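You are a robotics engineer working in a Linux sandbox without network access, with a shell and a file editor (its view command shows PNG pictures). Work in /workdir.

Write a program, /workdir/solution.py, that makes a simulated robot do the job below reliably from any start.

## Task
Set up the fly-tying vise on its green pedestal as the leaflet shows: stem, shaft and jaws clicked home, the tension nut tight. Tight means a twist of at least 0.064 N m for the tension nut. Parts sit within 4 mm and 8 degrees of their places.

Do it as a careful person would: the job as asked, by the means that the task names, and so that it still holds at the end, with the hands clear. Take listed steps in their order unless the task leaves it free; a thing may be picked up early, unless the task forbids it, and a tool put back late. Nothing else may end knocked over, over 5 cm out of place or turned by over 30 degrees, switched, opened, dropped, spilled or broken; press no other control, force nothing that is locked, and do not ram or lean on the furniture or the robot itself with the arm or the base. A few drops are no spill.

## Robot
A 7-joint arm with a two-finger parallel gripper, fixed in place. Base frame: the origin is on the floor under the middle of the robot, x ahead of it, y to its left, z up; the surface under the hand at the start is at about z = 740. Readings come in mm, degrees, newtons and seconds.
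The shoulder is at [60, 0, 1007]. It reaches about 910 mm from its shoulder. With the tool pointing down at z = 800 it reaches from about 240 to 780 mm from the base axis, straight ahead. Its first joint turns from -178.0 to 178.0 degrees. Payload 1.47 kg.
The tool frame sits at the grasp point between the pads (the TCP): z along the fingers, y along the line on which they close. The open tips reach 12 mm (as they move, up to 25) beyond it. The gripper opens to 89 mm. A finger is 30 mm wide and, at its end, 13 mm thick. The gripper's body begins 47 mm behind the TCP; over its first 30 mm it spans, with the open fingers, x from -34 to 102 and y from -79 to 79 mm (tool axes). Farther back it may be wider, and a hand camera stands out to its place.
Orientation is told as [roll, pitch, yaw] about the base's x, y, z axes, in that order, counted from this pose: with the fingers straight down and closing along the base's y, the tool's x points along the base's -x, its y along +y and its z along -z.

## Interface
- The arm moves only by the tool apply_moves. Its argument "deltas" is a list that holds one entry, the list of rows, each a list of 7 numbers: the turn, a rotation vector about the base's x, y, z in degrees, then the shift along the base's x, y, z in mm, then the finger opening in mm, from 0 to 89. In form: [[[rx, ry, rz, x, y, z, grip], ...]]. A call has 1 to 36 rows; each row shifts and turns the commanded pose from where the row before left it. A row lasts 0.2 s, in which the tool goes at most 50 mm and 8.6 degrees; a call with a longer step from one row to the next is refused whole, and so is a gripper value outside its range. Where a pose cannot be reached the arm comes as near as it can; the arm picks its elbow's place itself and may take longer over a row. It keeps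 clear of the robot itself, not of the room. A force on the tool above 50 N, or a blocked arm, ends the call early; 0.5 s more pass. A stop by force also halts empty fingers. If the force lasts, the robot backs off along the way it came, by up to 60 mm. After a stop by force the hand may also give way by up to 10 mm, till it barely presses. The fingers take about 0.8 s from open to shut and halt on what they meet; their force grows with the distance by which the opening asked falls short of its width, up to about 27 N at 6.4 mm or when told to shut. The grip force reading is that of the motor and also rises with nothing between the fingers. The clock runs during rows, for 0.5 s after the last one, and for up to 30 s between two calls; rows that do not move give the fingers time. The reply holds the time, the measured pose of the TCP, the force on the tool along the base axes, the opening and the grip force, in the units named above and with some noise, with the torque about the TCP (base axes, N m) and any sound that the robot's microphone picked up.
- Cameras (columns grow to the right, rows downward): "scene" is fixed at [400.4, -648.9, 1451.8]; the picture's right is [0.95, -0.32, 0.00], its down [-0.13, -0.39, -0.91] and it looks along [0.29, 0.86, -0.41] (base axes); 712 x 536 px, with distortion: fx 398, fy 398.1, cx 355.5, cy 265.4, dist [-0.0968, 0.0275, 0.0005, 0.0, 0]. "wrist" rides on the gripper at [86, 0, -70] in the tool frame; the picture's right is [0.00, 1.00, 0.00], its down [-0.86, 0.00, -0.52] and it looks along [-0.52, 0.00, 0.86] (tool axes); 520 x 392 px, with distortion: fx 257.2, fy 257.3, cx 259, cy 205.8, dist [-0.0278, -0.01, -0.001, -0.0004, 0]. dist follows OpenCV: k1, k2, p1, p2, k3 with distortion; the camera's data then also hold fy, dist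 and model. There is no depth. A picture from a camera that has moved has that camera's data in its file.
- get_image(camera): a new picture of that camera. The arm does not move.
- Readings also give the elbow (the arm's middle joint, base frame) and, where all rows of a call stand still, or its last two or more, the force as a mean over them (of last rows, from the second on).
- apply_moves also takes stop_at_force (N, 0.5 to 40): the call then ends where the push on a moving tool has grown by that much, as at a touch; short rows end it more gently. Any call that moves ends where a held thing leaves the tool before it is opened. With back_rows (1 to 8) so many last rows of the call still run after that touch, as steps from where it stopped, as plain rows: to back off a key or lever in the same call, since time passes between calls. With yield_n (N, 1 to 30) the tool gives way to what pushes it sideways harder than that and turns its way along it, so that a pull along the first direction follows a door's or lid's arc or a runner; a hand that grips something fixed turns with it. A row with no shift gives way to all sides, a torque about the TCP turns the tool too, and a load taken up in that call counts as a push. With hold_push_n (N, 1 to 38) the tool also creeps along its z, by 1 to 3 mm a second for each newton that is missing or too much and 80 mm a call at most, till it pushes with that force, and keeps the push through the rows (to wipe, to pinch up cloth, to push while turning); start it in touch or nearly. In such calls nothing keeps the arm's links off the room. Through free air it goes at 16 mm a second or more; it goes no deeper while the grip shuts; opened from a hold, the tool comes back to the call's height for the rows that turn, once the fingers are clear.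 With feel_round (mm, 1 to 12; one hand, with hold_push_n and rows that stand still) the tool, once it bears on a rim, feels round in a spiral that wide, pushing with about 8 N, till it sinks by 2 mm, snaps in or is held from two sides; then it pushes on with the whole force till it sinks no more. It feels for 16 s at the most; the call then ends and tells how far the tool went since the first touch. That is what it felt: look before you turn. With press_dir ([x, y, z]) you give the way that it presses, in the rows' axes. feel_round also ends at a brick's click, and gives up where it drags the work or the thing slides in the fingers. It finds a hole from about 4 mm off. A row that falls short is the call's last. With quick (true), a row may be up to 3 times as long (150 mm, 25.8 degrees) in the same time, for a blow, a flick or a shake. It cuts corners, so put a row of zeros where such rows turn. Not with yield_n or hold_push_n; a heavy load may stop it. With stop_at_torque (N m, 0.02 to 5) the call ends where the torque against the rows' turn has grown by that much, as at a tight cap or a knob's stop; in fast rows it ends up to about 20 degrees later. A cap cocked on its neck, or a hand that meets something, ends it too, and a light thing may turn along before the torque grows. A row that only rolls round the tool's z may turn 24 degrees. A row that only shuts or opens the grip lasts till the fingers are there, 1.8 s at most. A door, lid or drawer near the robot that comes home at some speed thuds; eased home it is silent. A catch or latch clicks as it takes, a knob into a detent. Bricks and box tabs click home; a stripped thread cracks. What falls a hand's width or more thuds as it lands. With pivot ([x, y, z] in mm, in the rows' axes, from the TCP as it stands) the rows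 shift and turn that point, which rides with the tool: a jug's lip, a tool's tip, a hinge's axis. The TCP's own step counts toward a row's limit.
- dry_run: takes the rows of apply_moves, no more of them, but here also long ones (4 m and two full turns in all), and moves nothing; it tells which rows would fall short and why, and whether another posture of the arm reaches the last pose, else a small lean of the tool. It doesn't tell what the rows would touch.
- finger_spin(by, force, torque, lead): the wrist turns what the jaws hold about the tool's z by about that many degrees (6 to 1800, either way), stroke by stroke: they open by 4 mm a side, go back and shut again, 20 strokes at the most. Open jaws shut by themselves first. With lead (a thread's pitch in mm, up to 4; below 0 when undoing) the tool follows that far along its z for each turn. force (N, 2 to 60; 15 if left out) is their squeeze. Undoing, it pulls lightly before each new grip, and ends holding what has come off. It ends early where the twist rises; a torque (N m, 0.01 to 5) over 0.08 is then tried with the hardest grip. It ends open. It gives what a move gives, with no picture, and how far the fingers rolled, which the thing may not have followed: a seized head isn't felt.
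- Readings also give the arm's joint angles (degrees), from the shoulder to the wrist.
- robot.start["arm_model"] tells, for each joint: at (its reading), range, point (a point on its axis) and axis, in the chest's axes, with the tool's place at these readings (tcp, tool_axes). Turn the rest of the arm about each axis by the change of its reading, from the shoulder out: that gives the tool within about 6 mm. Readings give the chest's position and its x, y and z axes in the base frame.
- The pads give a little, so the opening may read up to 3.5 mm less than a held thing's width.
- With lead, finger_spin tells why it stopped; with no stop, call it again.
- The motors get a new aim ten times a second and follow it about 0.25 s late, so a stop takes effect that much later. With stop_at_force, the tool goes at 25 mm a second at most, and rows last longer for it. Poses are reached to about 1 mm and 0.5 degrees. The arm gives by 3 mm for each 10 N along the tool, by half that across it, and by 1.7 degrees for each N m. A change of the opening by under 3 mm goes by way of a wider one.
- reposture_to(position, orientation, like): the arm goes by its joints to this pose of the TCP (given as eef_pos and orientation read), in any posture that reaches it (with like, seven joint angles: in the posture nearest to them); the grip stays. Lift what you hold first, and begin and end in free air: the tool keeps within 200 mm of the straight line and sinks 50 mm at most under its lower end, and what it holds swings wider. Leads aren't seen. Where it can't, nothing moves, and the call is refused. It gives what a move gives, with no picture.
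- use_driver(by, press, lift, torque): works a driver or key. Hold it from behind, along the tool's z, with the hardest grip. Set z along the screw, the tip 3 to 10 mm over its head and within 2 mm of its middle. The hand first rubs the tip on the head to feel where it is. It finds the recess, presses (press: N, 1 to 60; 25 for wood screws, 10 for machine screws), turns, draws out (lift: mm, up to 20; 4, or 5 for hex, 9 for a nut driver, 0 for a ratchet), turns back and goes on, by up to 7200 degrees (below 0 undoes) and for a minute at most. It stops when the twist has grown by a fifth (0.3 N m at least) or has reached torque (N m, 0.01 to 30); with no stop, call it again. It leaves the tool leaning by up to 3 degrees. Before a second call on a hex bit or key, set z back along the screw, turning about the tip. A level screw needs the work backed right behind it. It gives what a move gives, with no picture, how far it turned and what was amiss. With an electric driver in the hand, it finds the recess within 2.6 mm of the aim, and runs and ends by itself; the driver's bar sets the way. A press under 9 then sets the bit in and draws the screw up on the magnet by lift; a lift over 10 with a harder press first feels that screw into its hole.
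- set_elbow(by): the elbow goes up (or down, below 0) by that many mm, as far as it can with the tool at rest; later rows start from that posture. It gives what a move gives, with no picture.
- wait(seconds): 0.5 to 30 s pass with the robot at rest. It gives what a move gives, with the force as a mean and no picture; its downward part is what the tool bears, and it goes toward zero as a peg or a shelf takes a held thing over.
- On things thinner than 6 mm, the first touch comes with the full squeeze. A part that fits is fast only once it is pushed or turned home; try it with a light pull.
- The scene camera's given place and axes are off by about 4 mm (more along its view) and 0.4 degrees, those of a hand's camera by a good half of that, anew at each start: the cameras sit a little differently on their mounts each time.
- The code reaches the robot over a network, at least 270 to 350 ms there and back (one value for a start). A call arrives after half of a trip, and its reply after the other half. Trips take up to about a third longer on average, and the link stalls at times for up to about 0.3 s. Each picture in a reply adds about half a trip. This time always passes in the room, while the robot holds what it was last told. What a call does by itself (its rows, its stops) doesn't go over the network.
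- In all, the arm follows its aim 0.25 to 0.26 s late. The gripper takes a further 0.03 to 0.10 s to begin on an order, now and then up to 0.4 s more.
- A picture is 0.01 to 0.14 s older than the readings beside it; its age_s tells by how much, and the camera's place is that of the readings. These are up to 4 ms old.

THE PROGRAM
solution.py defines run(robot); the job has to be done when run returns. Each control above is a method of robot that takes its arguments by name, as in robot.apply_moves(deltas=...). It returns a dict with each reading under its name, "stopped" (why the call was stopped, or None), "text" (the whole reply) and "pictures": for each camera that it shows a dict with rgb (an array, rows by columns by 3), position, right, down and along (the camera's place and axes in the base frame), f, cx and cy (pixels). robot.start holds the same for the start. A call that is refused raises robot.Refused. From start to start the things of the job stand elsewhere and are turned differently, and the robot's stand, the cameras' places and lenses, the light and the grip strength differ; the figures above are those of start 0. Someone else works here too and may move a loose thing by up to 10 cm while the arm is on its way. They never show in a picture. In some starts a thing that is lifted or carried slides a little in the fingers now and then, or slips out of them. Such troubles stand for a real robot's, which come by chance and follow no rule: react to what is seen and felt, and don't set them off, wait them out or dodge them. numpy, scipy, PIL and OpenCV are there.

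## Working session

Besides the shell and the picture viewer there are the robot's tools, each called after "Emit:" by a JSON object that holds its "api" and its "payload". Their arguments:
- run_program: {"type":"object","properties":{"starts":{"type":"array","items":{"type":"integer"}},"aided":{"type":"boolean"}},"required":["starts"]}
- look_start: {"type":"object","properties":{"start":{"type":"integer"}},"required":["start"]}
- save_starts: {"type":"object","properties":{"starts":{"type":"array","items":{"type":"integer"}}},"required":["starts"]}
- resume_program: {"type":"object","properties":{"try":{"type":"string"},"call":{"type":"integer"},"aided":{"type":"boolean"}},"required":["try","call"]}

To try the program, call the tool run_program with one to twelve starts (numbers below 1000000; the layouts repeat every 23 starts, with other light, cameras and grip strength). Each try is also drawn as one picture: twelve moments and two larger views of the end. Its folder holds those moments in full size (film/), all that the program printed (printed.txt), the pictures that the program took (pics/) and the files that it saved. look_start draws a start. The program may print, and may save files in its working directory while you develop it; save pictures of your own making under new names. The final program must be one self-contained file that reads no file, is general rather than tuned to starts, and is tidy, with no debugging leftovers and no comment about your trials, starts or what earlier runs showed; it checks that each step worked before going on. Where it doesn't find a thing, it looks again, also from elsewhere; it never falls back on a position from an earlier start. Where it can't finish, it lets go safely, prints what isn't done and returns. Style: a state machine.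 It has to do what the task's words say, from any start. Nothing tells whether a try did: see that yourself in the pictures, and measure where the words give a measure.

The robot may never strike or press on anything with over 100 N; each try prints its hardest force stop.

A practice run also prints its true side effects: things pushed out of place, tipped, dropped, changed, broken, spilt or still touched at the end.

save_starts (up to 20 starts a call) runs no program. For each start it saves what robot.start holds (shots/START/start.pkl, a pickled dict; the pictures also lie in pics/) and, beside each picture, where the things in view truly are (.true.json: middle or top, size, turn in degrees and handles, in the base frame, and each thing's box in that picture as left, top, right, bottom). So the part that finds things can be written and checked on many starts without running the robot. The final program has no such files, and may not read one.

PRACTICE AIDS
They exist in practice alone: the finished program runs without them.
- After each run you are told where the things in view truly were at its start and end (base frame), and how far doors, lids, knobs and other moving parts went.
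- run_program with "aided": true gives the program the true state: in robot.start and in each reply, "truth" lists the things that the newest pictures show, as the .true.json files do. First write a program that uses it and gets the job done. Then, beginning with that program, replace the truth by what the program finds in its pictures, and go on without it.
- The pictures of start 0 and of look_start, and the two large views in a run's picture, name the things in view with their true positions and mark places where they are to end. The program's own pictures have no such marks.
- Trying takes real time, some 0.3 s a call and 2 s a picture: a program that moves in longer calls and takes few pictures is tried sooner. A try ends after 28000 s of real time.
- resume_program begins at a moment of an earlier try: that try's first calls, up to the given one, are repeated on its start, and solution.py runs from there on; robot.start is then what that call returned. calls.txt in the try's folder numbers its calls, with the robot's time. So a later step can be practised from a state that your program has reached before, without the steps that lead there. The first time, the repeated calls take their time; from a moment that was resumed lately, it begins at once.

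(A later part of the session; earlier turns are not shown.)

```bash
cd /workdir; cat dev/d.sh dev/v.sh dev/q.py dev/res.sh dev/x_drop.py dev/hook.py; ls runs | tail -20
```

```text
#!/bin/sh
# d.sh dir part [lines]: the story of a dropped part
awk -v pat="^DROP [0-9]* $2" '$0 ~ pat {p=1} p' /workdir/runs/$1/log.txt | grep "^DROP\|^ close\|^ plan\|^ stroke\|SETBACK\|GIVEUP\|^ hunt\|^ stock\|slid True\|^> .* \(check\|regrip\|put_on\|slot_in\|slide\) \|measure $2" | sed 's/  */ /g; s/\[ /[/g' | cut -c1-${W:-170} | head -${3:-30}
#!/bin/sh
# v.sh dir pattern [lines]: log from the first line matching pattern, terse
awk -v pat="$2" '$0 ~ pat {p=1} p' /workdir/runs/$1/log.txt | grep -v "repos.* op [0-9.]* $\|^> .* \(choose\|aim\|plan\|carry\|recover\|take\|find\|let_go\) \|n: 1, grip\|wait\|measure pedestal 0.[5-9]" | sed 's/  */ /g; s/sum: \[0.0, 0.0, 0.0\], //; s/hold_push_n/push/; s/stop_at_force/saf/; s/, grip: 0.0//; s/the tool went since the first touch/went/; s/the commanded pose is now the measured one//; s/the force on the tool changed by as much as was asked/touch/; s/it sank and bears again, or is held from two sides/sank/; s/ t [0-9.]* / /; s/apply //' | cut -c1-${W:-185} | head -${3:-30}
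import sys,glob,pickle,time
src=''.join(open(f).read()+'\n' for f in sorted(glob.glob('/workdir/src/*.py')))
exec(compile(src,'src','exec'))
exec(open('/workdir/dev/hook.py').read().split('_measure=Job.measure')[0])
class Stub:
    Refused=KeyError
    start={'opening':89,'stopped':None,'joint angles':[0,0,0,90,0,90,0],'text':'','orientation':[0,0,0],'eef_pos':[400,0,1000]}
def load(f):
    z=pickle.load(open(f if f[0]=='/' else '/workdir/runs/'+f,'rb')); J=Job(Stub()); P=[]; more={}
    if len(z)==3:
        for d in z[0]:
            p=Picture.__new__(Picture); p.__dict__.update(d); p.maps={}; P.append(p)
        more=z[2]; z=z[1]
    thaw(J,z); return J,P,more
class R: n=0

import json
def shots(run,last,count):
    fs=sorted(glob.glob('/workdir/runs/%s/pics/*_wrist.png'%run),key=lambda f:int(f.split('/')[-1].split('_')[0]))
    fs=[f for f in fs if int(f.split('/')[-1].split('_')[0])<=last][-count:]
    return [Picture({**json.load(open(f[:-3]+'json')),'rgb':cv2.imread(f)[:,:,::-1].copy()}) for f in fs]
def shots_by_call(run,last,count):
    calls=[l.split() for l in open('/workdir/runs/%s/calls.txt'%run)]
    fs=sorted(glob.glob('/workdir/runs/%s/pics/*_wrist.png'%run),key=lambda f:int(f.split('/')[-1].split('_')[0]))
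    n=sum(1 for c in calls if c[0].isdigit() and int(c[0])<=last and c[-1]=='get_image'); tot=sum(1 for c in calls if c[-1]=='get_image')
    off=len(fs)-tot
    return [Picture({**json.load(open(f[:-3]+'json')),'rgb':cv2.imread(f)[:,:,::-1].copy()}) for f in fs[:n+off][-count:]]
#!/bin/sh
# res.sh [checkpoint [stop]] : dev build
cd /workdir/dev; sed "s|^RESUME=None; STOP=None|RESUME=$( [ -n "$1" ] && [ "$1" != - ] && echo "'/workdir/runs/$1.pkl'" || echo None); STOP=$( [ -n "$2" ] && echo "'$2'" || echo None)|" hook.py > /tmp/hook_built.py; python build.py /tmp/hook_built.py; grep "^RESUME" ../solution.py
import resource
START=int(os.getcwd().split('start')[-1]); DICE=np.random.default_rng(START)
HARD={'sight plate':1,'jaws':1,'shaft':.9,'head':.6,'crank':.6,'tension nut':.6,'washer':.4,'stem':.5,'bobbin cradle':.4,'sight arm':.4}
TO_DROP={n for n in PARTS if DICE.random()<HARD.get(n,.2)}
def tr(name):
    return [(t['centre'],t.get('size')) for t in R.last if t['name']==TN[name]]
_carry=Job.carry
def carry(s):
    name=s.part.name
    if name in TO_DROP and not s.parking:
        TO_DROP.discard(name); arm=s.arm
        if DICE.random()<.4: arm.move(shift(-DICE.uniform(0,25)*Z)@arm.aim,3,8); f=0
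        else:
            goal=s.posture(s.short_of(s.transfer.lead),s.transfer.before)
            stops=[arm.joints]+s.world.route(arm.joints,goal,arm.opening,s.load); f=DICE.uniform(.05,.9)
            tcp=np.array([forward(j)[0][:3,3] for j in stops]); d=np.r_[0,np.cumsum(np.linalg.norm(np.diff(tcp,axis=0),axis=1)+30)]
            k=np.searchsorted(d,f*d[-1]); mid=stops[k-1]+(stops[k]-stops[k-1])*(f*d[-1]-d[k-1])/(d[k]-d[k-1])
            for j in stops[1:k]+[mid]: arm.jump(j)
            s.exit=None
        L('DROP',R.n,name,'f %.2f'%f,'from',apply(arm.tool@s.held,s.part.shape.middle).round())
        with suppress(Setback): arm.fingers(min(89,arm.opening+12))
        arm.rest()
        with suppress(Setback): arm.fingers(0)
        raise Setback('dropped on purpose')
    return _carry(s)
Job.carry=carry
_give=Job.give_up
def give_up(s):
    L('GIVEUP',R.n,s.part and s.part.name,tr(s.part.name) if s.part else ''); print('GIVEUP',s.part and s.part.name)
    if s.part and not s.load and s.part.name not in('stem','head','shaft','jaws','stop collar','sight arm') and s.part.name not in s.world.mounted:
        for n in [s.part.name]+(['stacker funnel'] if s.part.name==CUP else []):
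            s.world.drop(n); PARTS.pop(n,None); s.to_review=[x for x in s.to_review if x!=n]
        s.unchecked=None; s.to_park=[]; s.part=None
        return s.choose
    return _give(s)
Job.give_up=give_up
_run=run
def run(robot):
    L('TO_DROP',sorted(TO_DROP)); _run(robot); print('MB',resource.getrusage(0).ru_maxrss//1024)
import pickle, time, os, traceback, sys
np.set_printoptions(suppress=True,linewidth=200,precision=2)
TN={'red spool':'thread spool','yellow spool':'thread spool','stacker cup':'stacker cup','stacker funnel':'stacker funnel','stem':'vise stem','stop collar':'stop collar','bobbin cradle':'bobbin cradle','spacer sleeve':'spacer sleeve','sight arm':'sight plate arm','sight plate':'sight plate','head':'vise head','shaft':'rotary shaft','washer':'friction washer','crank':'crank handle','tension nut':'tension nut','jaws':'vise jaw','pedestal':'vise pedestal'}
def L(*a):
    with open('log.txt','a') as f: print(*a,file=f)
def fmt(at): return '%s r%s'%(at[:3,3].round(1),rotvec(at).round(1))
def extra(reply):
    keys=('time_s','eef_pos','orientation','contact_force','moment','opening','gripper_force','joint angles','elbow','chest','mean force','joints allow','stops so far')
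    return ' | '.join(l[:200] for l in reply['text'].split('\n') if l.strip() and not l.startswith(keys))
DRAW=[]
def snap(tag,shape,at,pictures,screens=(),S=300):
    ims=[]
    for p in pictures[:4]:
        _,uv,_=visible_edges(shape,at,p,screens)
        allv=p.project(apply(at,shape.cloud))[0]; allv=np.clip(allv,0,p.size)
        c=(allv.max(0)+allv.min(0))/2; k=S/((allv.max(0)-allv.min(0)).max()+60)
        M=np.array([[-k,0,S/2+k*c[0]],[0,-k,S/2+k*c[1]]]); im=cv2.warpAffine(p.rgb[:,:,::-1].copy(),M,(S,S),flags=cv2.INTER_CUBIC)
        im=(255*(im/255.)**.7).astype(np.uint8)
        for u in uv@M[:,:2].T+M[:,2]: cv2.circle(im,(int(u[0]*8),int(u[1]*8)),5,(0,255,0),-1,cv2.LINE_AA,3)
        cv2.putText(im,'%d %s'%(R.n,tag),(3,14),0,.45,(0,255,255),1); ims.append(im)
    cv2.imwrite('f%04d_%s.jpg'%(R.n,tag.replace(' ','_')),np.hstack(ims),[1,88])
class Recorder:
    def __init__(s,robot,n):
        s.r=robot; s.start=robot.start; s.Refused=robot.Refused; s.n=n; s.last=[]; s.t=0
        if n: s.start=s.wait(seconds=.5)
    def __getattr__(s,name):
        def call(**k):
            try: d=getattr(s.r,name)(**k)
            except s.r.Refused as e: L('  ',s.n,name,'REFUSED',e,{x:np.round(y,1) for x,y in k.items() if x!='deltas'}); raise
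            s.n+=1
            if d.get('truth'): s.last=d['truth']
            if name!='get_image':
                s.t=d['time_s']; e=extra(d)
                a={x:y for x,y in k.items() if x not in('deltas','press_dir')}
                if 'deltas' in k: a['sum']=np.array(k['deltas'][0])[:,3:6].sum(0).round(1).tolist(); a['n']=len(k['deltas'][0]); a['grip']=round(k['deltas'][0][-1][6],1)
                if name=='reposture_to':
                    a=''; er=np.abs(forward(vec(*d['joint angles']))[1]-forward(k['like'])[1]).max()
                    if er>12: e+=' ELBOW %.0f %s'%(er,np.round(k['like']))
                    if norm(vec(*d['contact_force']))>3.5: e+=' FORCE'
                if J.held is not None and J.transfer and not J.parking and name!='reposture_to':
                    axes=Rotation.from_euler("xyz",d["orientation"],degrees=True).as_matrix()@TOOL_DOWN
                    o=(J.transfer.goal-blend(forward(vec(*d['joint angles']))[0],pose(d['eef_pos'],axes),.2)@J.held)[:3,3]; l=o@J.transfer.way
                    e='left %.1f side %s '%(l,(o-l*J.transfer.way).round(1))+e
                L('  ',s.n,name[:5],str(a).replace("'",''),'t',d['time_s'],d['eef_pos'],'F',d['contact_force'],'op',d['opening'],e)
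            return d
        return call
def truth(name,at):
    if name not in TN or not R.last: return ''
    c=apply(at,(PARTS[name].shape if name in PARTS else PEDESTAL).middle); T=[t for t in R.last if t['name']==TN[name]]
    if not T: return 'no truth'
    t=min(T,key=lambda t:norm(c-t['centre'])); return 'err %s'%(c-t['centre']).round(1)
def dump(tag,pictures,**more):
    pickle.dump(([{k:v for k,v in q.__dict__.items() if k in('focal','centre','size','rgb','carrier','mount','opening')} for q in pictures],freeze(J),more),open('p%04d_%s.pkl'%(R.n,tag.replace(' ','_')),'wb'))
def freeze(J):
    w=J.world
    d={k:v for k,v in J.__dict__.items() if k in('ahead','last_seen','to_park','avoid','parking','turned','stale','tight','to_review','reviewing')}; d['unchecked']=J.unchecked and J.unchecked.name
    return d,{k:v for k,v in w.__dict__.items() if k not in('shapes','cache')},J.arm.mount,J.arm.clicks
def thaw(J,z):
    d,wd,mount,J.arm.clicks=z; J.tight=NUT in d.pop('fast',()); J.__dict__.update(d); J.unchecked=PARTS.get(d.get('unchecked')); J.world.__dict__.update(wd); J.arm.mount[:]=mount
    J.world.shapes={n:PARTS[n].shape if n in PARTS else {**BOARDS,'pedestal':PEDESTAL,'leaflet':LEAFLET}[n] for n in J.world.poses}
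_measure=Job.measure
def measure(s,name,guesses,spread,pictures):
    m=_measure(s,name,guesses,spread,pictures); shape=PARTS[name].shape if name in PARTS else s.world.shapes[name]
    rel=''
    if name in PARTS and STATE[0]!='take': g=s.world.poses['pedestal']; rel='rel %s r%s'%(((inverse(g)@m.at)[:3,3]-PARTS[name].goal[:3,3]).round(1),rotvec(inverse(g)@m.at@inverse(PARTS[name].goal)).round(1))
    L(' measure',name,'%.2f'%m.score,'moved',(m.at-guesses[0])[:3,3].round(1),rotvec(m.at@inverse(guesses[0])).round(1),rel,truth(name,m.at),len(pictures))
    if name!='pedestal' or m.score<.5: snap(STATE[0]+' '+name,shape,m.at,pictures,s.world.screens(apply(m.at,shape.middle),(name,)))
    if m.score<.36 and STATE[0]!='take': dump(STATE[0]+' '+name,pictures,guesses=guesses)
    return m
Job.measure=measure
_close=close_match
def close_match(part,world,pictures):
    m=_close(part,world,pictures); g=world.poses[part.name]
    L(' close',part.name,'%.2f'%m.score,fmt(m.at),'moved',(apply(m.at,part.shape.middle)-apply(g,part.shape.middle)).round(1),'up',m.at[2,:3].round(2),'h %.1f'%world.without(part.name).height(part.shape,m.at),truth(part.name,m.at),len(pictures))
    snap('find '+part.name,part.shape,m.at,pictures,world.screens(apply(m.at,part.shape.middle),(part.name,)))
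    if m.score<.45 or part.name==CUP or part.name in world.handled: dump('find '+part.name,pictures)
    return m
_imp=Job.take_imprint
def take_imprint(s,picture):
    _imp(s,picture); s.ref=picture
Job.take_imprint=take_imprint
_slid=Job.slid
def slid(s):
    old,ref,imp,hang=s.held,s.ref,s.imprint,s.hanging; P=[]; sh=s.sight_held
    s.sight_held=lambda:(P.append(sh()),P[0])[1]
    try: r=_slid(s)
    finally: del s.sight_held
    T=[t for t in R.last if t['name']==TN[s.part.name]]; c=apply(s.arm.tool@s.held,s.part.shape.middle)
    tr=(s.arm.tool[:3,:3].T@(min(T,key=lambda t:norm(c-t['centre']))['centre']-c)).round(1) if T else ''
    mo=s.held@inverse(old); same=imp.agreement(np.eye(4),P[0])
    L(' slid',r,'true',tr,'%.2f'%same,*(('-> %.2f'%imp.agreement(mo,P[0]),(apply(mo,15*Z)-15*Z).round(1),rotvec(mo).round(1)) if r else ()))
    snap('held '+s.part.name,s.part.shape,s.held,[ref]+P)
    if r or same<.5: dump('held '+s.part.name,[ref]+P,old=old,hang=hang,tool=s.arm.tool)
    return r
Job.slid=slid
_stock=take_stock
def take_stock(world,pictures,calibrate):
    if not calibrate or len(pictures)>16: dump('survey',pictures)
    _stock(world,pictures,calibrate); L(' stock',len(pictures),'missing',[n for n in PARTS if n not in world.poses],'leaflet' in world.poses)
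_parts=find_parts
def find_parts(names,pictures,world,cells,any_way_up):
    if STATE[0]=='hunt': dump('hunt',pictures,cells=cells,names=names)
    _parts(names,pictures,world,cells,any_way_up)
    if STATE[0]=='hunt': L(' hunt',names,[fmt(world.poses[n]) for n in names if n in world.poses])
STATE=['']
_move=World.move
def move(s,name,at):
    if name in BOARDS:
        T=[t for t in R.last if t['name']==name.replace(' board',' parts board')]
        L(' board',name,'moved',(at-s.poses[name])[:3,3].round(1),rotvec(at@inverse(s.poses[name])).round(1),*[('err',(s.poses[name][:3,3]-t['centre'])[:2].round(1),(at[:3,3]-t['centre'])[:2].round(1)) for t in T])
    _move(s,name,at)
World.move=move
def wrap_state(name):
    f=getattr(Job,name)
    def g(s):
        STATE[0]=name; c=time.process_time()
        if name in('choose','turn_pedestal') and s.held is None: pickle.dump(freeze(s),open('ck%04d.pkl'%R.n,'wb'))
        L('>',R.n,name,s.part and s.part.name,'cpu %.0f'%c)
        if name=='choose' and STOP and (STOP in s.world.mounted or STOP=='turned' and s.turned) and not s.unchecked: raise SystemExit
        try: r=f(s)
        except Setback as e: L('! SETBACK',R.n,name,s.part and s.part.name,e); raise
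        if name=='calibrate': L(' mount',fmt(inverse(CAMERA_MOUNT)@s.arm.mount),'ped',fmt(s.world.poses['pedestal']),truth('pedestal',s.world.poses['pedestal']))
        if name=='plan' and s.transfer: T=s.transfer; L(' plan','park' if s.parking else 'fit','g%.1f c%.1f'%(T.grasp.cost,T.cost),'lean %.0f/%.0f'%(angle_between((T.at@T.grasp.tool)[:3,2],-Z) if T.at is not None else -1,angle_between((T.goal@T.grasp.tool)[:3,2],-Z)),'short',T.short,'w',T.grasp.width,fmt(T.grasp.tool),'up',T.goal[2,:3].round(1),'%.0fs'%(time.process_time()-c))
        if name=='plan' and r==s.slide: L(' stroke',s.stroke[2].round(),'%.0fs'%(time.process_time()-c))
        if name=='turn_pedestal': L(' drags',''.join('S' if h is AT_SOCKET else 'R' for h,_ in s.drags),'park',s.to_park,'%.0fs'%(time.process_time()-c))
        return r
    g.__name__=name; setattr(Job,name,g)
for name in 'find_pedestal survey calibrate choose aim find hunt plan slide take carry lay_down put_on slot_in tighten let_go check regrip press_down straighten turn_pedestal drag recover inspect give_up finish'.split(): wrap_state(name)
RESUME=None; STOP=None
def run(robot):
    global R,J
    J=Job.__new__(Job); J.held=None
    R=Recorder(robot,int(RESUME[-8:-4]) if RESUME else 0); J.__init__(R); t=time.time()
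    if RESUME:
        thaw(J,pickle.load(open(RESUME,'rb'))); J.find_pedestal=J.choose
    try: J.run()
    except SystemExit: pass
    except Exception: L(traceback.format_exc()); print(traceback.format_exc()[-900:])
    print('calls',R.n,'t %.0f cpu %.0f real %.0f'%(R.t,time.process_time(),time.time()-t))
048_start18
048_start19
048_start20
048_start21
048_start22
049_start102
049_start112
050_start0
050_start1
050_start2
050_start3
050_start4
050_start5
051_start121
051_start122
051_start123
051_start125
051_start126
051_start127
051_start133
```

```bash
cd /workdir; cat src/d_parts.py; cat src/e_arm.py
```

```text
# ---------------------------------------------------------------------------
# The kit. Places on the vise are given in the pedestal's frame: its origin is
# on the table under its middle, x runs to the socket's end, and the pegs are
# on the side of -y.
# ---------------------------------------------------------------------------

TABLE = 740.0
BOARD_SIDE, BOARD_TOP = 250.0, 8.0
PEDESTAL_SIZE = vec(170, 110, 16)
SOCKET = vec(50, 18, 37.6)
RED_PEG, YELLOW_PEG, RING = vec(-22, -33.7, 16), vec(18, -33.7, 16), vec(-62.4, -31.8, 16)
STEM_FOOT = vec(50, 18, 16)
AXLE = STEM_FOOT + (0, 0, 164)
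LEVEL = frame(X, Z)
CUP_HEIGHT, CUP_BORE = 32, 7.4
FIRM = 2.2      # a grasp that costs more only serves to lay a part down again


@dataclass
class Pinch:
    """A way to hold a part: the pads close along across, on the stretch from
    start to end, and the hand likes to come along approach."""
    start: tuple
    end: tuple
    across: np.ndarray
    width: float
    approach: np.ndarray
    cost: float = 0.0
    least: float = 5.0          # how much of the stretch the pads must cover
    sink: float = -1.2          # how far the tips like to go beyond the stretch


@dataclass(eq=False)
class Part:
    name: str
    colour: str                 # what shows at its mark
    shape: Shape
    goal: np.ndarray            # its pose on the vise
    way: np.ndarray             # the direction in which it goes on
    depth: float                # its travel from first touch to home
    pinches: list
    spins: int = 1              # how many turns about its z leave it the same
    flip: np.ndarray = None     # the half turn that leaves it the same
    base: str = "pedestal"      # the thing that sets its place
    spare: float = None         # if set, it goes on with the hand on its axis and the tips so far from its face
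    stances: tuple = (Z,)       # the axes that may point up where it is to be taken from, the best first

    @cached_property
    def mark(self):
        """The place by which it is looked for."""
        return self.shape.bounds[0].mean(0) if self.shape.radius > 30 else self.shape.middle

    @cached_property
    def twins(self):
        """The turns that leave it the same."""
        spun = [turn(Z, 360 * k / self.spins) for k in range(self.spins)]
        return spun if self.flip is None else spun + [self.flip @ twin for twin in spun]

    @cached_property
    def weight(self):
        """Its centre of gravity."""
        return np.average(self.shape.bounds.mean(1), 0, np.prod(np.ptp(self.shape.bounds, axis=1), 1))

    def loft(self, up):
        """How high its centre of gravity is when it touches a level surface that way up."""
        return ((self.weight - self.shape.cloud) @ up).max()

    @cached_property
    def ups(self):
        """For each way in which it can rest on a level surface, its axis that points up."""
        hull, found = ConvexHull(self.shape.cloud), [Z]
        for corners, plane in zip(self.shape.cloud[hull.simplices], hull.equations):
            if np.linalg.lstsq((corners - self.weight).T, plane[:3], rcond=None)[0].min() > -1e-6 and all(
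                    angle_between(twin[:3, :3] @ up, -plane[:3]) > 15 for up in found for twin in self.twins):
                found.append(-plane[:3])
        return found


def slab(shape, x0, x1, width, z0, z1, **options):
    return shape.box(((x0 + x1) / 2, 0, (z0 + z1) / 2), (x1 - x0, width, z1 - z0), **options)


def upright(radius, bore, height):
    return Shape().tube((0, 0, 0), (0, 0, height), radius, bore)


def round_pinches(radius, low, height, sink=-1.2):
    """Across a round part from low up, and between its ends."""
    return [Pinch((0, 0, low), (0, 0, height), Y, 2 * radius, -Z, 0, min(0.4 * (height - low) - 1, 7), sink),
            Pinch((-6, 0, height / 2), (6, 0, height / 2), Z, height, -X, FIRM)]


def hub_pinches(radius, height, across):
    return [Pinch((0, 0, 0), (0, 0, height), heading(across + angle), 2 * radius, -Z, abs(angle) / 60)
            for angle in (0, 22, -22, 45, -45)]


def ring_part(name, colour, radius, bore, height, goal, way, depth, base, spare=None):
    return Part(name, colour, upright(radius, bore, height), goal, way, depth, round_pinches(radius, 0, height),
                12, turn(X, 180, (0, 0, height / 2)), base, spare)


def spool(colour, peg):
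    shape = Shape().tube((0, 0, 27), (0, 0, 29), 10.8, 3.2).tube((0, 0, 0), (0, 0, 2), 10.8, 3.2)
    shape.rod((0, 0, 2), (0, 0, 27), 10)
    return Part(colour + " spool", colour, shape, shift(peg), -Z, 20, round_pinches(10.3, 0, 29), 12,
                turn(X, 180, (0, 0, 14.5)))


def cup():
    shape = Shape().rod((0, 0, 0), CUP_HEIGHT * Z, 9.3, rims="se").circle(CUP_HEIGHT * Z, Z, CUP_BORE)
    return Part("stacker cup", "yellow", shape, shift(RING), -Z, 7.5, round_pinches(9.3, 10, CUP_HEIGHT), 12,
                stances=(Z, X))


def funnel():
    shape = Shape().rod((0, 0, 24), (0, 0, 36), 10.7, rims="se").circle((0, 0, 36), Z, 8.8)
    shape.rod((0, 0, 0), (0, 0, 24), 6.95, rims="s")
    pinches = round_pinches(10.7, 24, 36, 6) + [Pinch((0, 0, 0), (0, 0, 22), Y, 13.9, Z, FIRM, 10)]
    return Part("stacker funnel", "pale", shape, shift(RING + 8 * Z), -Z, 24, pinches, 12, stances=(Z, X))


def stem():
    shape = Shape(2).box((0, 0, 10), (8.6, 8.6, 20)).rod((0, 0, 20), (0, 0, 60.2), 6.3, rims="se")
    shape.rod((0, 0, 60.2), (0, 0, 135.1), 4.66, rims="e")
    shape.spacing = 1
    shape.box((0, 0, 143.1), (6.4, 6.4, 16))
    pinches = [Pinch((0, 0, 110), (0, 0, 135), heading(a), 9.3, -Z, 0.1 * (a > 0), 12) for a in range(0, 90, 10)]
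    return Part("stem", "any", shape, shift(STEM_FOOT), -Z, 20, pinches, 4, stances=(X,))


def cradle():
    shape = upright(9.8, 5.2, 13.2)
    shape.spacing = 3
    shape.rod((-9.8, 0, 7.7), (-132, 0, 7.7), 2.1).rod((-142, 0, 17), (-142, 0, 81), 2.1)
    shape.rod((-132, 0, 7.7), (-142, 0, 17), 2.1, edges=False)
    for side in (-1, 1):
        shape.rod((-142, 0, 81), (-142, 14 * side, 92), 1.8)
    pinches = hub_pinches(9.8, 13.2, 90) + [Pinch((-142, 0, 60), (-142, 0, 85), X, 4.2, -Z, 2, 12),
                                            Pinch((-60, 0, 7.7), (-35, 0, 7.7), Y, 4.2, -Z, 2, 12),
                                            Pinch((-55, 0, 7.7), (-30, 0, 7.7), Z, 4.2, Y, 1, 12)]
    return Part("bobbin cradle", "black", shape, shift(STEM_FOOT + 70.2 * Z), -Z, 81, pinches, base="stem")


def sight_arm():
    shape = upright(9.85, 5.5, 13.4)
    shape.spacing = 2
    shape.rod((0, 9.85, 6.7), (0, 36, 6.7), 2.4).rod((-10, 45.4, 6.7), (-81.8, 45.4, 6.7), 2.4)
    shape.rod((0, 36, 6.7), (-10, 45.4, 6.7), 2.4, edges=False).box((-99.4, 45.4, 11.8), (35, 10.6, 20.4))
    for side in (-1.85, 1.85):
        shape.line((-81.8, 45.4 + side, 22), (-116.9, 45.4 + side, 22))
    pinches = hub_pinches(9.85, 13.4, 0) + [Pinch((-108, 45.4, 13), (-84, 45.4, 13), Y, 10.6, -Z, 1.5, 12),
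                                            Pinch((-108, 45.4, 12), (-84, 45.4, 12), Z, 20.4, Y, 2, 12)]
    return Part("sight arm", "red", shape, shift(STEM_FOOT + 99.9 * Z), -Z, 51, pinches, base="stem")


def plate():
    shape = Shape(3).box((0, 0, 31.3), (84.5, 2.4, 62.6))
    pinches = [Pinch((0, 0, 40), (0, 0, 62.6), Y, 2.4, -Z, 0, 12),
               Pinch((22, 0, 42), (38, 0, 58), Y, 2.4, unit(-X - Z), 1, 15, 2),
               Pinch((24, -1.7, 31.3), (42, -1.7, 31.3), Z, 62.6, Y, FIRM, 17),
               Pinch((-9, -1.7, 31.3), (9, -1.7, 31.3), Z, 62.6, Y, FIRM, 17),
               Pinch((0, -1.7, 22), (0, -1.7, 40), X, 84.5, Y, 1.8, 17)]
    return Part("sight plate", "pale", shape, shift(STEM_FOOT + (-99.4, 45.4, 107.7)), -Z, 14.2, pinches, 2,
                turn(X, 180, (0, 0, 31.3)), "sight arm", stances=(Z, X))


def head():
    shape = Shape().rod((-15.6, 0, 0), (-11, 0, 0), 12.8, rims="se").circle((-15.6, 0, 0), X, 4.5)
    shape.rod((-11, 0, 0), (13.7, 0, 0), 10.85, rims="se").circle((13.7, 0, 0), X, 5.3)
    slab(shape, -8.4, 8.4, 16.8, -29, -9.5)
    pinches = [Pinch((-1, 0, -9), (-1, 0, 9), X, 29.3, -Z, 0.2, 12),
               Pinch((1, 0, 0), (13.7, 0, 0), Y, 21.7, -Z, 0, 12, 12),
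               Pinch((0, 0, -29), (0, 0, -14), X, 16.8, Z, FIRM, 8), Pinch((0, 0, -29), (0, 0, -14), Y, 16.8, Z, FIRM, 8)]
    return Part("head", "any", shape, shift(AXLE), -Z, 16, pinches, base="stem")


def shaft():
    shape = slab(Shape(), -33.5, -18.9, 14.7, -37.7, -23.1).square((-33.5, 0, -30.4), X, 9)
    slab(shape, -18.9, -10.5, 9, -37.7, 7.2)
    shape.rod((-9.7, 0, 0), (0, 0, 0), 7.7, rims="se").rod((0, 0, 0), (34, 0, 0), 3.9, rims="e")
    slab(shape, 34, 43.4, 5.6, -2.8, 2.8).rod((43.4, 0, 0), (51.5, 0, 0), 2.3)
    pinches = [Pinch((-22, 0, -27), (-6, 0, 0), Y, 15.2, -Z, 0, 15),
               Pinch((-33, 0, -30.4), (-22, 0, -30.4), Z, 14.6, Y, 0.5, 7, 4),
               Pinch((-22, 0, -37), (-22, 0, -24), X, 23, Y, FIRM, 8)]
    pinches += [Pinch((-9.7, 0, 0), (0, 0, 0), rotation(X * roll) @ Y, 15.4, rotation(X * roll) @ -Z,
                      0.3 + min(abs(roll), 45) / 60, 5) for roll in (12, -12, 22, -22, 32, -32, 90, -90)]
    return Part("shaft", "any", shape, shift(AXLE - 15.6 * X), X, 51.5, pinches, base="head", stances=(-Y, Y))


def crank():
    shape = Shape().box((0, 0, 0), (17.8, 17.8, 9.4)).square((0, 0, 4.7), Z, 7.4).square((0, 0, -4.7), Z, 7.4)
    shape.rod((8.9, 0, 0), (50.4, 0, 0), 2.3).rod((50.4, 0, 0), (55.9, 0, 0), 3.3, 6.3)
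    shape.rod((55.9, 0, 0), (62, 0, 0), 6.3).rod((62, 0, 0), (68.1, 0, 0), 6.3, 3.3)
    pinches = [Pinch((0, 0, -4.7), (0, 0, 4.7), Y, 17.8, -Z, 0, 3.5),
               Pinch((53, 0, 0), (65, 0, 0), Y, 12.6, -Z, 2.5, 8)]
    return Part("crank", "black", shape, pose(AXLE + 22.6 * X, LEVEL), -X, 18, pinches, 1, turn(X, 180), "head")


def jaw():
    shape = slab(slab(Shape(), -5.9, 0, 10.6, -5.3, 5.3), 0, 14, 7.5, -3.75, 3.75)
    shape.rod((-4, 0, 0), (-26.4, 0, 15.2), 5.85, rims="e").rod((-26.4, 0, 15.2), (-45.8, 0, 28.4), 4.5, 0.7, edges=False)
    shape.rod((-19, -10, 9), (-1, -10.5, -2), 1.7, edges=False)
    up = vec(0.563, 0, 0.827)
    for i, j in ((1, 1), (1, -1), (-1, 1), (-1, -1)):
        shape.line(vec(-26.4, 0, 15.2) + 4.45 * i * Y + 4.25 * j * up, vec(-45.8, 0, 28.4) + i * Y + 1.2 * j * up)
    pinches = [Pinch((-8, -3.1, 1), (-27, -3.1, 13), Y, 17.9, -Z, 0, 21),
               Pinch((-10, -3.1, 4.1), (-19, -3.1, 10.2), Y, 17.9, -Z, 0.8, 6, 4),
               Pinch((-10, 0, 4.1), (-26, 0, 15), up, 11.7, Y, 0.5, 12, 4)]
    pinches += [Pinch((-19, 0, 10.2), (-26.4, 0, 15.2), roll @ Y, 11.7, roll @ -up, 0.6, 5, 4)
                for roll in [rotation(np.cross(up, Y) * angle) for angle in range(0, 180, 20)]]
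    return Part("jaws", "black", shape, shift(AXLE + (-49.1, 0, -30.4)), X, 14, pinches, base="shaft", stances=(unit(up + 0.4 * Y),))


PARTS = {part.name: part for part in (
    spool("red", RED_PEG), spool("yellow", YELLOW_PEG), cup(), funnel(), stem(),
    ring_part("stop collar", "yellow", 10.65, 5.65, 10, shift(STEM_FOOT + 60.2 * Z), -Z, 91, "stem"),
    cradle(),
    ring_part("spacer sleeve", "pale", 7.9, 4.95, 15.5, shift(STEM_FOOT + 84.4 * Z), -Z, 67, "stem"),
    sight_arm(), plate(), head(), shaft(),
    ring_part("washer", "blue", 9.8, 4.2, 4, pose(AXLE + 13.7 * X, LEVEL), -X, 22, "head", 1.2),
    crank(),
    ring_part("tension nut", "pale", 10.65, 3.8, 10, pose(AXLE + 28.6 * X, LEVEL), -X, 7.3, "head", 3),
    jaw())}


def pedestal_shape():
    length, width, height = PEDESTAL_SIZE
    shape = Shape(1.5).box((0, 0, height / 2), PEDESTAL_SIZE, edges=False)
    shape.box((*SOCKET[:2], (height + SOCKET[2]) / 2), (21.8, 21.8, SOCKET[2] - height)).square(SOCKET, Z, 10.7)
    for peg in (RED_PEG, YELLOW_PEG):
        shape.rod(peg, peg + 17.7 * Z, 2.85, rims="s").rod(peg + 17.7 * Z, peg + 19.5 * Z, 2.85, 1.4, edges=False)
    shape.tube(RING, RING + 7 * Z, 12.8, 10)
    shape.spacing = 5
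    return shape.loop([(a * (length / 2 - 1), b * (width / 2 - 1), height - 1)
                       for a, b in ((1, 1), (1, -1), (-1, -1), (-1, 1))])


def board_shape(pegs, blocks):
    """A board with its top at z = 0: pegs as x, y, radius, height, blocks as x, y, size."""
    half = BOARD_SIDE / 2
    shape = Shape(6).loop([(half, half, 0), (half, -half, 0), (-half, -half, 0), (-half, half, 0)])
    shape.cloud = shape.creases[:, :3]
    shape.spacing = 2
    for x, y, radius, height in pegs:
        shape.rod((x, y, 0), (x, y, height), radius, rims="e")
    for x, y, size in blocks:
        shape.box((x, y, size[2] / 2), size)
    return shape


PEDESTAL = pedestal_shape()
BOARDS = {
    "stem board": board_shape([(95.5, 25, 4.5, 11.5), (95.5, -35, 4.5, 11.5), (95.5, -94.5, 4.5, 9),
                               (34, -94.5, 4.5, 12), (-36, -95.5, 2.6, 13), (-90.5, -95.5, 2.6, 13)],
                              [(-95, 94.5, (23.5, 23.5, 20.5)), (-20.5, 104.6, (62, 12, 10))]),
    "head board": board_shape([(-90.5, -39.5, 6, 8.5), (59.5, -30, 6, 9), (60, 25, 4, 7), (-61, -98, 12.6, 6),
                               (9.7, -96.5, 11.2, 11), (-36.3, -39.6, 6, 8)],
                              [(-20.5, 14.6, (18.8, 18, 17.5)), (49.2, 84.6, (10, 25, 33)), (7, 84.6, (14, 25, 9))]),
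}
# The boards' holders: where a part sits in one, and how far it is drawn out before it can be lifted.
HOLDERS = {"stem": ("stem board", shift(-95, 94.5, 0), 0), "sight plate": ("stem board", shift(-20.5, 104.6, 0), 0),
           "head": ("head board", shift(-87, 84.5, 29), 0), "shaft": ("head board", shift(33, 84.8, 37.6), 0),
           "tension nut": ("head board", shift(-36.6, -40, 8.5), 0), "jaws": ("head board", shift(-34.3, 14.5, 8.3), 19)}


def leaflet_shape():
    """The leaflet on its stand, from the middle of its lower edge; it leans back along y."""
    shape = Shape(10)
    shape.box((0, 1, 148.5), (420, 2, 297), at=turn(X, -30))
    shape.cloud = np.array([(x, s / 2, s * 0.866) for x in range(-210, 211, 12) for s in range(0, 301, 12)], float)
    return shape


LEAFLET = leaflet_shape()
CLICKING = ("stem", "shaft", "jaws")
CUP, CRADLE, SIGHT_ARM, PLATE, NUT = "stacker cup", "bobbin cradle", "sight arm", "sight plate", "tension nut"
# Where the parts that swing about the stem are taken to turn them: the finger tips' place and the width there.
TILLERS = {CRADLE: (vec(-142, 0, 75), 31.6), SIGHT_ARM: (vec(-99.4, 45.4, 11), 10.6), PLATE: (vec(0, 0, 48), 2.4)}
# ---------------------------------------------------------------------------
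# The robot's controls.
# ---------------------------------------------------------------------------

CREEP = 1.3     # how far a gentle push goes in one row


class Setback(Exception):
    """A step that did not work out and may be tried again."""


class NoWay(Setback):
    """A move that could not begin."""


def floats(values):
    return [float(value) for value in values]


class Arm:
    def __init__(self, robot):
        self.robot = robot
        self.mount = CAMERA_MOUNT.copy()
        self.grip = min(WIDE_OPEN, robot.start["opening"])
        self.clicks = 0     # the catches that were heard to take, and not to let go again
        self.note(robot.start)

    def note(self, reply, aim=None, trust=0.0):
        """Takes in a reply. The tool's pose is a blend of the joint angles, the
        pose reading and, as far as it is trusted, the pose that was asked for."""
        self.stopped = reply["stopped"] or ""
        self.joints = vec(*reply["joint angles"])
        self.opening = reply["opening"]
        self.clicks += reply["text"].count("snap") - reply["text"].count("pop")
        axes = Rotation.from_euler("xyz", reply["orientation"], degrees=True).as_matrix() @ TOOL_DOWN
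        self.tool = blend(forward(self.joints)[0], pose(reply["eef_pos"], axes), 0.2)
        self.aim = self.tool if aim is None or self.stopped else aim
        if gap(self.tool, self.aim)[0] < 1.5:
            self.tool = blend(self.tool, self.aim, trust)
        if "left the tool" in self.stopped:
            raise Setback("it slipped out of the fingers")

    def rows(self, row, count, **options):
        return self.robot.apply_moves(deltas=[[floats([*row, self.grip])] * int(count)], **options)

    def jump(self, joints):
        """Goes to a posture by the joints."""
        aim = forward(joints)[0]
        angles = Rotation.from_matrix(aim[:3, :3] @ TOOL_DOWN).as_euler("xyz", degrees=True)
        try:
            reply = self.robot.reposture_to(position=floats(aim[:3, 3]), orientation=floats(angles),
                                            like=floats(joints))
        except self.robot.Refused as refusal:
            raise NoWay(f"the arm refused a move ({refusal})")
        self.note(reply, aim, 0.7)
        if self.stopped:
            raise Setback(f"a move was stopped ({self.stopped})")
        if np.abs(forward(self.joints)[1] - forward(joints)[1]).max() > 40:
            raise Setback("the arm took another posture")

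    def move(self, target, step, force):
        """Goes straight to a pose in rows of that length. Tells whether it got
        there without meeting that force."""
        distance, twist = gap(self.aim, target)
        count = min(36, int(max(distance / step, twist / 2)) + 1)
        row = np.r_[rotvec(target @ inverse(self.aim)), target[:3, 3] - self.aim[:3, 3]] / count
        self.note(self.rows(row, count, stop_at_force=force), target, 0.3)
        return not self.stopped

    def push(self, way, force, length, **options):
        """Creeps along way for about that length, with no more than that force."""
        count = np.clip(length / CREEP + 3, 4, 36)
        self.note(self.rows(np.zeros(6), count, press_dir=floats(way), hold_push_n=force, **options))

    def wipe(self, step, force):
        """Goes along a level surface while it presses down with that force."""
        calls = int(norm(step) / 80) + 1
        for _ in range(calls):
            self.note(self.rows(np.r_[0, 0, 0, step / calls / 30], 30, press_dir=floats(-Z), hold_push_n=force))

    def spin(self, angle, torque):
        """Screws on what is between the fingers, and tells whether it got that tight.
        The hand follows less than the thread's pitch, so that it pulls rather than pushes."""
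        self.note(self.robot.finger_spin(by=angle, force=15, torque=torque, lead=0.7))
        self.grip = min(self.opening, WIDE_OPEN)
        return "torque asked for" in self.stopped

    def fingers(self, opening):
        opening = float(np.clip(opening, 0, WIDE_OPEN))
        if abs(opening - self.grip) > 0.5:
            self.grip = opening
            self.note(self.rows(np.zeros(6), 1), self.aim, 0.3)

    def rest(self):
        self.note(self.robot.wait(seconds=0.5))

    def look(self):
        shot = self.robot.get_image(camera="wrist")["pictures"]["wrist"]
        return Picture(shot, self.tool, self.mount, self.opening)
```

```bash
cd /workdir/dev; cat t_mc.py t_pick.py t_why.py ed.py; sed -n 1,134p ../src/b_kinematics.py
```

```text
"""t_mc.py N part.. : simulated drops in the worlds of real runs; F fit, f short fit, P park, S stroke, B blocker, ! setback"""
exec(open('q.py').read())
import pickle
RUNS=['047_start9','047_start13','047_start14','047_start15','047_start16','047_start17','048_start19','048_start20','048_start21','048_start22']
def world_for(run,name):
    k=list(PARTS).index(name); best=None
    for f in sorted(glob.glob('/workdir/runs/%s/ck*.pkl'%run)):
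        z=pickle.load(open(f,'rb'))
        if len(z[1]['mounted'])==k and name in z[1]['poses']: best=f
    return load(best)[0] if best else None
def settle(w,p,at):
    now=at[2,:3]; ups=[t[:3,:3]@u for u in p.ups[p.name in CLICKING:] for t in p.twins]
    def ok(u):
        a=angle_between(u,now); arc=[rotation(unit(np.cross(u,now))*x)@u for x in np.linspace(0,a,6)]; h=[p.loft(x) for x in arc]
        return (a>12 and min(np.diff(h))<-.05,a)
    u=min(ups,key=ok); 
    if angle_between(u,now)>3:
        c=apply(at,p.shape.middle); at=turn(np.cross(at[:3,:3]@u,Z),angle_between(u,now),c)@at
    at=shift(-w.height(p.shape,at)*Z)@at
    return pose(at[:3,3],frame(at[:3,2],Z)) if p.spins>4 and abs(at[2,2])<.9999 else at
def free(w,p,at):
    cl=apply(at,p.shape.cloud); lv=w.level(cl,0)
    if np.ptp(lv)>0 or not w.on_table(apply(at,p.shape.middle)): return False
    return all(s.distance(apply(inverse(w.poses[n]),cl+.3*Z)).min()>0 for n,s in w.shapes.items()) and (p.shape.distance(apply(inverse(at),w.cloud())).min()>0)
def simulate(J,p,steps=6):
    w=J.world; res=''; J.turned=True; J.to_park=[]; J.unchecked=None
    for i in range(steps):
        J.parking=bool(J.to_park); J.part=q=PARTS[J.to_park[0]] if J.parking else p
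        try: st=J.plan()
        except Setback as e: return res+'!'+str(e)[4:12]
        if st==J.take and not J.parking: return res+('f' if J.transfer.short and p.name in CLICKING else 'F')
        if st==J.take: res+='P'; w.drop(q.name); w.put(q.name,q.shape,settle(w,q,J.transfer.goal)); J.to_park=[n for n in J.to_park if n!=q.name]
        elif st==J.slide: res+='S'; w.move(q.name,settle(w,q,shift(J.stroke[2])@w.poses[q.name]))
        else: res+='B'
    return res+'?'
if __name__=='__main__':
  N=int(sys.argv[1]); rng=np.random.default_rng(1)
  for name in sys.argv[2:] or PARTS:
    name,_,only=name.partition(':'); p=PARTS[name]
    for k,up in enumerate([Z]+sorted(p.ups[1:],key=lambda u:-u[2]-p.loft(u)/1000)):
        if k==0 and name in CLICKING or only and str(k) not in only: continue
        row=[]; t=time.time()
        while len(row)<N:
            run=RUNS[rng.integers(len(RUNS))]; J=world_for(run,name)
            if not J: continue
            w=J.world; a=apply(w.poses[name],p.shape.middle); b=w.goal(p)[0][:3,3]; w.drop(name)
            for _ in range(200):
                c=a+(b-a)*max(rng.uniform(-.4,1),0)+rng.normal(size=3)*40; c[2]=w.level(c[None])[0]
                at=settle(w,p,shift(c)@turn(Z,rng.uniform(0,360))@resting_poses(p,[up])[0])
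                if free(w,p,at): break
            else: continue
            w.put(name,p.shape,at); z=pickle.dumps(freeze(J)); r=simulate(J,p); row.append(r)
            if r[-1] not in 'Ff': open('/tmp/mc_%s_%d_%d.pkl'%(name.replace(' ','_'),k,len(row)),'wb').write(z)
        print(name,k,up.round(1),*row,'(%.0fs)'%(time.time()-t),flush=True)
"""t_pick.py files: why picks fail"""
exec(open('t_why.py').read().split("\nif __name__")[0])
def who(w,t,o,m=OPEN_MARGINS):
    b=hand_boxes(o)
    for n in w.shapes:
        d=box_distances(b,apply(inverse(t)@w.poses[n],w.shapes[n].cloud)).min(1)-m
        if d.min()<0: return '%s/%d'%(n,d.argmin())
    c=apply(t,box_corners(b).reshape(-1,3)); h=(c[:,2]-w.level(c,1.)).reshape(-1,8).min(1)-np.where(m>1.5,m,.2)
    return 'floor/%d'%h.argmin()
def whyp(w,p,g,twin):
    tool=w.poses[p.name]@twin@g.tool
    if tool[2,2]>.02 or abs(tool[2,1])>.6: return None
    op=min(g.width+FINGER_PLAY,WIDE_OPEN)
    for b in (0,12,28,LIFT):
        s=tool@shift(0,0,-b)
        if w.hand_room(s,op)<0: return who(w,s,op)
    if not len(postures(tool)): return 'ik'
    if not w.posture(tool): return 'armroom'
    if not pick_posture(w,tool,g.width,w.pull(p.name)): return 'path'
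    return 'ok' if picks(w,p,g) else 'lift'
if __name__=='__main__':
  for f in sys.argv[1:]:
    name=' '.join(f.split('_')[1:-2]); p=PARTS[name]; w=load(f)[0].world
    print(f,'can_lift',can_lift(w,p),'h %.1f'%w.height(p.shape,w.poses[name]),apply(w.poses[name],p.shape.middle).round(),w.poses[name][2,:3].round(2))
    res={}
    for g in choices(w,p):
        for tw in p.twins:
            if r:=whyp(w,p,g,tw): res.setdefault(g.width,Counter())[r]+=1
    for k in res: print('  ',k,dict(res[k].most_common(6)))
"""t_why.py part [runs]: why grasps fail at the goal"""
exec(open('t_mc.py').read().split("if __name__")[0])
def why(w,tool,width,way,depth,short):
    if tool[2,2]>.3: return 'up'
    op=min(width+FINGER_PLAY,WIDE_OPEN); end=shift(-short*way)@tool
    def who(t,o,m=OPEN_MARGINS):
        b=hand_boxes(o)
        for n in w.shapes:
            d=box_distances(b,apply(inverse(t)@w.poses[n],w.shapes[n].cloud)).min(1)-m
            if d.min()<0: return '%s/%d'%(n,d.argmin())
        return 'floor'
    if w.hand_room(end,op)<0: return 'end '+who(end,op)
    stops=[shift(-b*way)@tool for b in np.linspace(depth+14,short,5)[:-1]]+[end@shift(0,0,-b) for b in(25,LIFT)]
    for k,s in enumerate(stops):
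        if w.hand_room(s,op)<0: return 'stop%d '%k+who(s,op)
    if not len(postures(end)): return 'ik'
    if not w.posture(end): return 'armroom'
    return 'ok' if reachable(w,end,[stops[0],stops[-1]]) else 'path'
def desc(g): return 'w%.1f a%s'%(g.width,g.tool[:3,2].round(1)+0)
if __name__=='__main__':
    p=PARTS[sys.argv[1]]; short=float(sys.argv[2]); widths=[float(x) for x in sys.argv[3:]]
    res={}
    for run in RUNS[::2]:
        w=world_for(run,p.name).world.without(p.name); goal,way=w.goal(p)
        for g in grasps(p):
            if widths and g.width not in widths: continue
            res.setdefault(desc(g),{}).setdefault(run,Counter())[why(w,goal@g.tool,g.width,way,p.depth,short)]+=1
    for k in sorted(res):
        tot=sum(res[k].values(),Counter())
        print(k,'ok in %d/5'%sum(c['ok']>0 for c in res[k].values()),dict(tot.most_common(4)))
def sub(f,*pairs):
    f='/workdir/'+f; s=open(f).read()
    for a,b in zip(pairs[::2],pairs[1::2]):
        assert s.count(a)==1,(f,s.count(a),a[:70]); s=s.replace(a,b)
    open(f,'w').write(s)
def method(name,text,f='src/j_job.py',indent='    '):
    import re
    f='/workdir/'+f; s=open(f).read()
    m=re.search(r'^%sdef %s\(.*?(?=^%s[^\s)]|^\S|\Z)'%(indent,name,indent),s,re.S|re.M); assert m,name
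    old=m.group(0); tail=old[len(old.rstrip('\n')):]
    open(f,'w').write(s[:m.start()]+text.strip('\n')+tail+s[m.end():] if text else s[:m.start()]+s[m.end():])
def function(f,name,text): method(name,text,f,'')
# ---------------------------------------------------------------------------
# The arm's kinematics and the hand's shape.
# ---------------------------------------------------------------------------

SHOULDER = vec(60, 0, 1007)
UPPER_ARM, FOREARM = vec(52.5, 0, 293), vec(-77.5, 0, 342.6)
WRIST_TO_FLANGE, FLANGE_TO_TCP = vec(-76, 0, 97), vec(0, 0, 149.8)
TOOL_TWIST = np.diag([-1.0, -1, 1])
TOOL_DOWN = np.diag([-1.0, 1, -1])
JOINT_LOW = vec(-170, -110, -170, 3, -170, -90, -170)
JOINT_HIGH = vec(170, 112, 170, 165, 170, 170, 170)
CAMERA_MOUNT = pose((85.5, 0, -70.3), rotation((-24.368, -24.367, 87.587)))
STRIDE = vec(70, 50, 70, 50, 60, 50, 90)
WIDE_OPEN = 89.0


def about(axis, angles):
    """Rotation matrices about y or z, one for each angle."""
    cos, sin = np.cos(np.radians(angles)), np.sin(np.radians(angles))
    result = np.zeros(np.shape(angles) + (3, 3))
    i, j, k = (2, 0, 1) if axis == "y" else (0, 1, 2)
    result[..., i, i] = result[..., j, j] = cos
    result[..., j, i], result[..., i, j], result[..., k, k] = sin, -sin, 1
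    return result


def forward(joints):
    """The tool's pose and the places of shoulder, elbow, wrist and flange."""
    q = np.moveaxis(np.asarray(joints, float), -1, 0)
    upper = about("z", q[0]) @ about("y", q[1]) @ about("z", q[2])
    fore = upper @ about("y", q[3])
    hand = fore @ about("z", q[4]) @ about("y", q[5])
    elbow = SHOULDER + upper @ UPPER_ARM
    wrist = elbow + fore @ FOREARM
    flange = wrist + hand @ WRIST_TO_FLANGE
    tool = np.zeros(q.shape[1:] + (4, 4))
    tool[..., :3, :3] = hand @ about("z", q[6]) @ TOOL_TWIST
    tool[..., :3, 3], tool[..., 3, 3] = flange + hand @ FLANGE_TO_TCP, 1
    return tool, np.stack([SHOULDER + 0 * elbow, elbow, wrist, flange], -2)


def triad(first, second):
    side = unit(np.cross(first, second))
    return np.stack([first, side, np.cross(first, side)], -1)


def postures(tool, rolls=np.arange(-168.0, 169, 2)):
    """The joint angles that reach the pose, for each angle of the last joint."""
    hand = tool[:3, :3] @ TOOL_TWIST @ about("z", -rolls)
    reach = tool[:3, 3] - hand @ (WRIST_TO_FLANGE + FLANGE_TO_TCP) - SHOULDER
    a, b = norm(UPPER_ARM), norm(FOREARM)
    bend = ((reach ** 2).sum(1) - a * a - b * b) / (2 * a * b)
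    q4 = angle_between(UPPER_ARM, FOREARM) + np.degrees(np.arccos(np.clip(bend, -1, 1)))
    elbow = about("y", q4)
    line, own_line = unit(reach), unit(UPPER_ARM + elbow @ FOREARM)
    cos = (own_line * elbow[:, :, 2]).sum(1)
    sin = np.sqrt(1 - cos ** 2)
    lean = (hand[:, :, 1] * line).sum(1)
    u = unit(hand[:, :, 1] - lean[:, None] * line)
    swivel = -cos * lean / np.maximum(sin * np.sqrt(1 - lean ** 2), 1e-9)
    keep = np.tile((np.abs(bend) < 0.985) & (np.abs(swivel) < 1), 2)
    if not keep.any():
        return np.zeros((0, 7))
    aside = np.cross(line, u) * np.sqrt(np.maximum(1 - swivel ** 2, 0))[:, None]
    fore = np.vstack([cos[:, None] * line + sin[:, None] * (swivel[:, None] * u + s * aside) for s in (1, -1)])[keep]
    index = np.tile(np.arange(len(rolls)), 2)[keep]
    upper = triad(line[index], fore) @ triad(own_line[index], elbow[index, :, 2]).transpose(0, 2, 1)
    rest = (upper @ elbow[index]).transpose(0, 2, 1) @ hand[index]
    q = np.degrees(np.c_[np.arctan2(upper[:, 1, 2], upper[:, 0, 2]), np.arccos(np.clip(upper[:, 2, 2], -1, 1)),
                         np.arctan2(upper[:, 2, 1], -upper[:, 2, 0]), np.radians(q4[index]),
                         np.arctan2(-rest[:, 0, 1], rest[:, 1, 1]), np.arctan2(-rest[:, 2, 0], rest[:, 2, 2]),
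                         np.radians(rolls[index])])
    q = np.vstack([q, wrap(q * vec(1, -1, 1, 1, 1, 1, 1) + vec(180, 0, 180, 0, 0, 0, 0))])
    return q[((q > JOINT_LOW) & (q < JOINT_HIGH)).all(1)]


def strain(joints):
    """How awkward postures are: elbow out to the side, joints near their ends."""
    places = forward(joints)[1]
    line = unit(places[..., 2, :] - SHOULDER)
    out = places[..., 1, :] - SHOULDER
    out = unit(out - line * (out * line).sum(-1, keepdims=True))
    swivel = np.degrees(np.arccos(np.clip((out * unit(Z - line * line[..., 2:])).sum(-1), -1, 1)))
    room = np.minimum(joints - JOINT_LOW, JOINT_HIGH - joints)
    return ((swivel / 45) ** 2 + (np.maximum(0, 1 - room / 25) ** 2).sum(-1) + (joints[..., 2] / 90) ** 2
            + (joints[..., 4] / 130) ** 2 + (np.maximum(0, 60 - joints[..., 3]) / 20) ** 2)


def stages(stops):
    """Postures along the straight lines between the stops, in strides that the
    arm takes without choosing another posture; a wrist bent far back needs short ones."""
    found = []
    for first, second in zip(stops, stops[1:]):
        line = np.linspace(first, second, 101)[1:]
        efforts = np.tile(np.abs(second - first) / STRIDE, (100, 1))
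        efforts[line[:, 5] < -20, 5] *= 3.3
        total = efforts.max(1).cumsum() / 100
        count = int(total[-1]) + 1
        found += [*line[np.searchsorted(total, total[-1] * np.arange(1, count) / count)], second]
    return found


def tip_reach(opening):
    """How far the finger tips stand beyond the TCP."""
    return np.sqrt(55 ** 2 - ((opening - 19) / 2) ** 2) - 29.8


def finger_tips(tool, opening):
    """The corners of the pads' ends."""
    return apply(tool, [(x, y * opening / 2, tip_reach(opening)) for x in (-15, 15) for y in (-1, 1)])


def hand_boxes(opening):
    """The hand as boxes in the tool frame: rows of low and high corners. The
    first four are the pads and their backs."""
    tip, half = tip_reach(opening), opening / 2
    fingers = [(-15, half, tip - 38, 15, half + 6, tip), (-15, half + 6, tip - 45, 15, half + 13, tip - 8),
               (-15, half, -50, 15, half + 27, tip - 38)]
    mirrored = [(x0, -y1, z0, x1, -y0, z1) for x0, y0, z0, x1, y1, z1 in fingers]
    span = 74 + opening / 9
    body = [(-15, -span, -90, 15, span, -45), (-37, -52, -150, 37, 52, -47), (-52, -35, -125, -30, 35, -80),
            (30, -18, -110, 114, 18, -62)]
    return np.array(fingers[:2] + mirrored[:2] + [fingers[2], mirrored[2]] + body, float).reshape(-1, 2, 3)


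def box_distances(boxes, points):
    """Signed distances, boxes by points."""
    outside = np.maximum(boxes[:, None, 0] - points, points - boxes[:, None, 1])
    return np.linalg.norm(np.maximum(outside, 0), axis=2) + np.minimum(outside.max(2), 0)


def box_corners(boxes):
    choice = np.array([(i, j, k) for i in (0, 1) for j in (0, 1) for k in (0, 1)])
    return boxes[:, choice, np.arange(3)]
```

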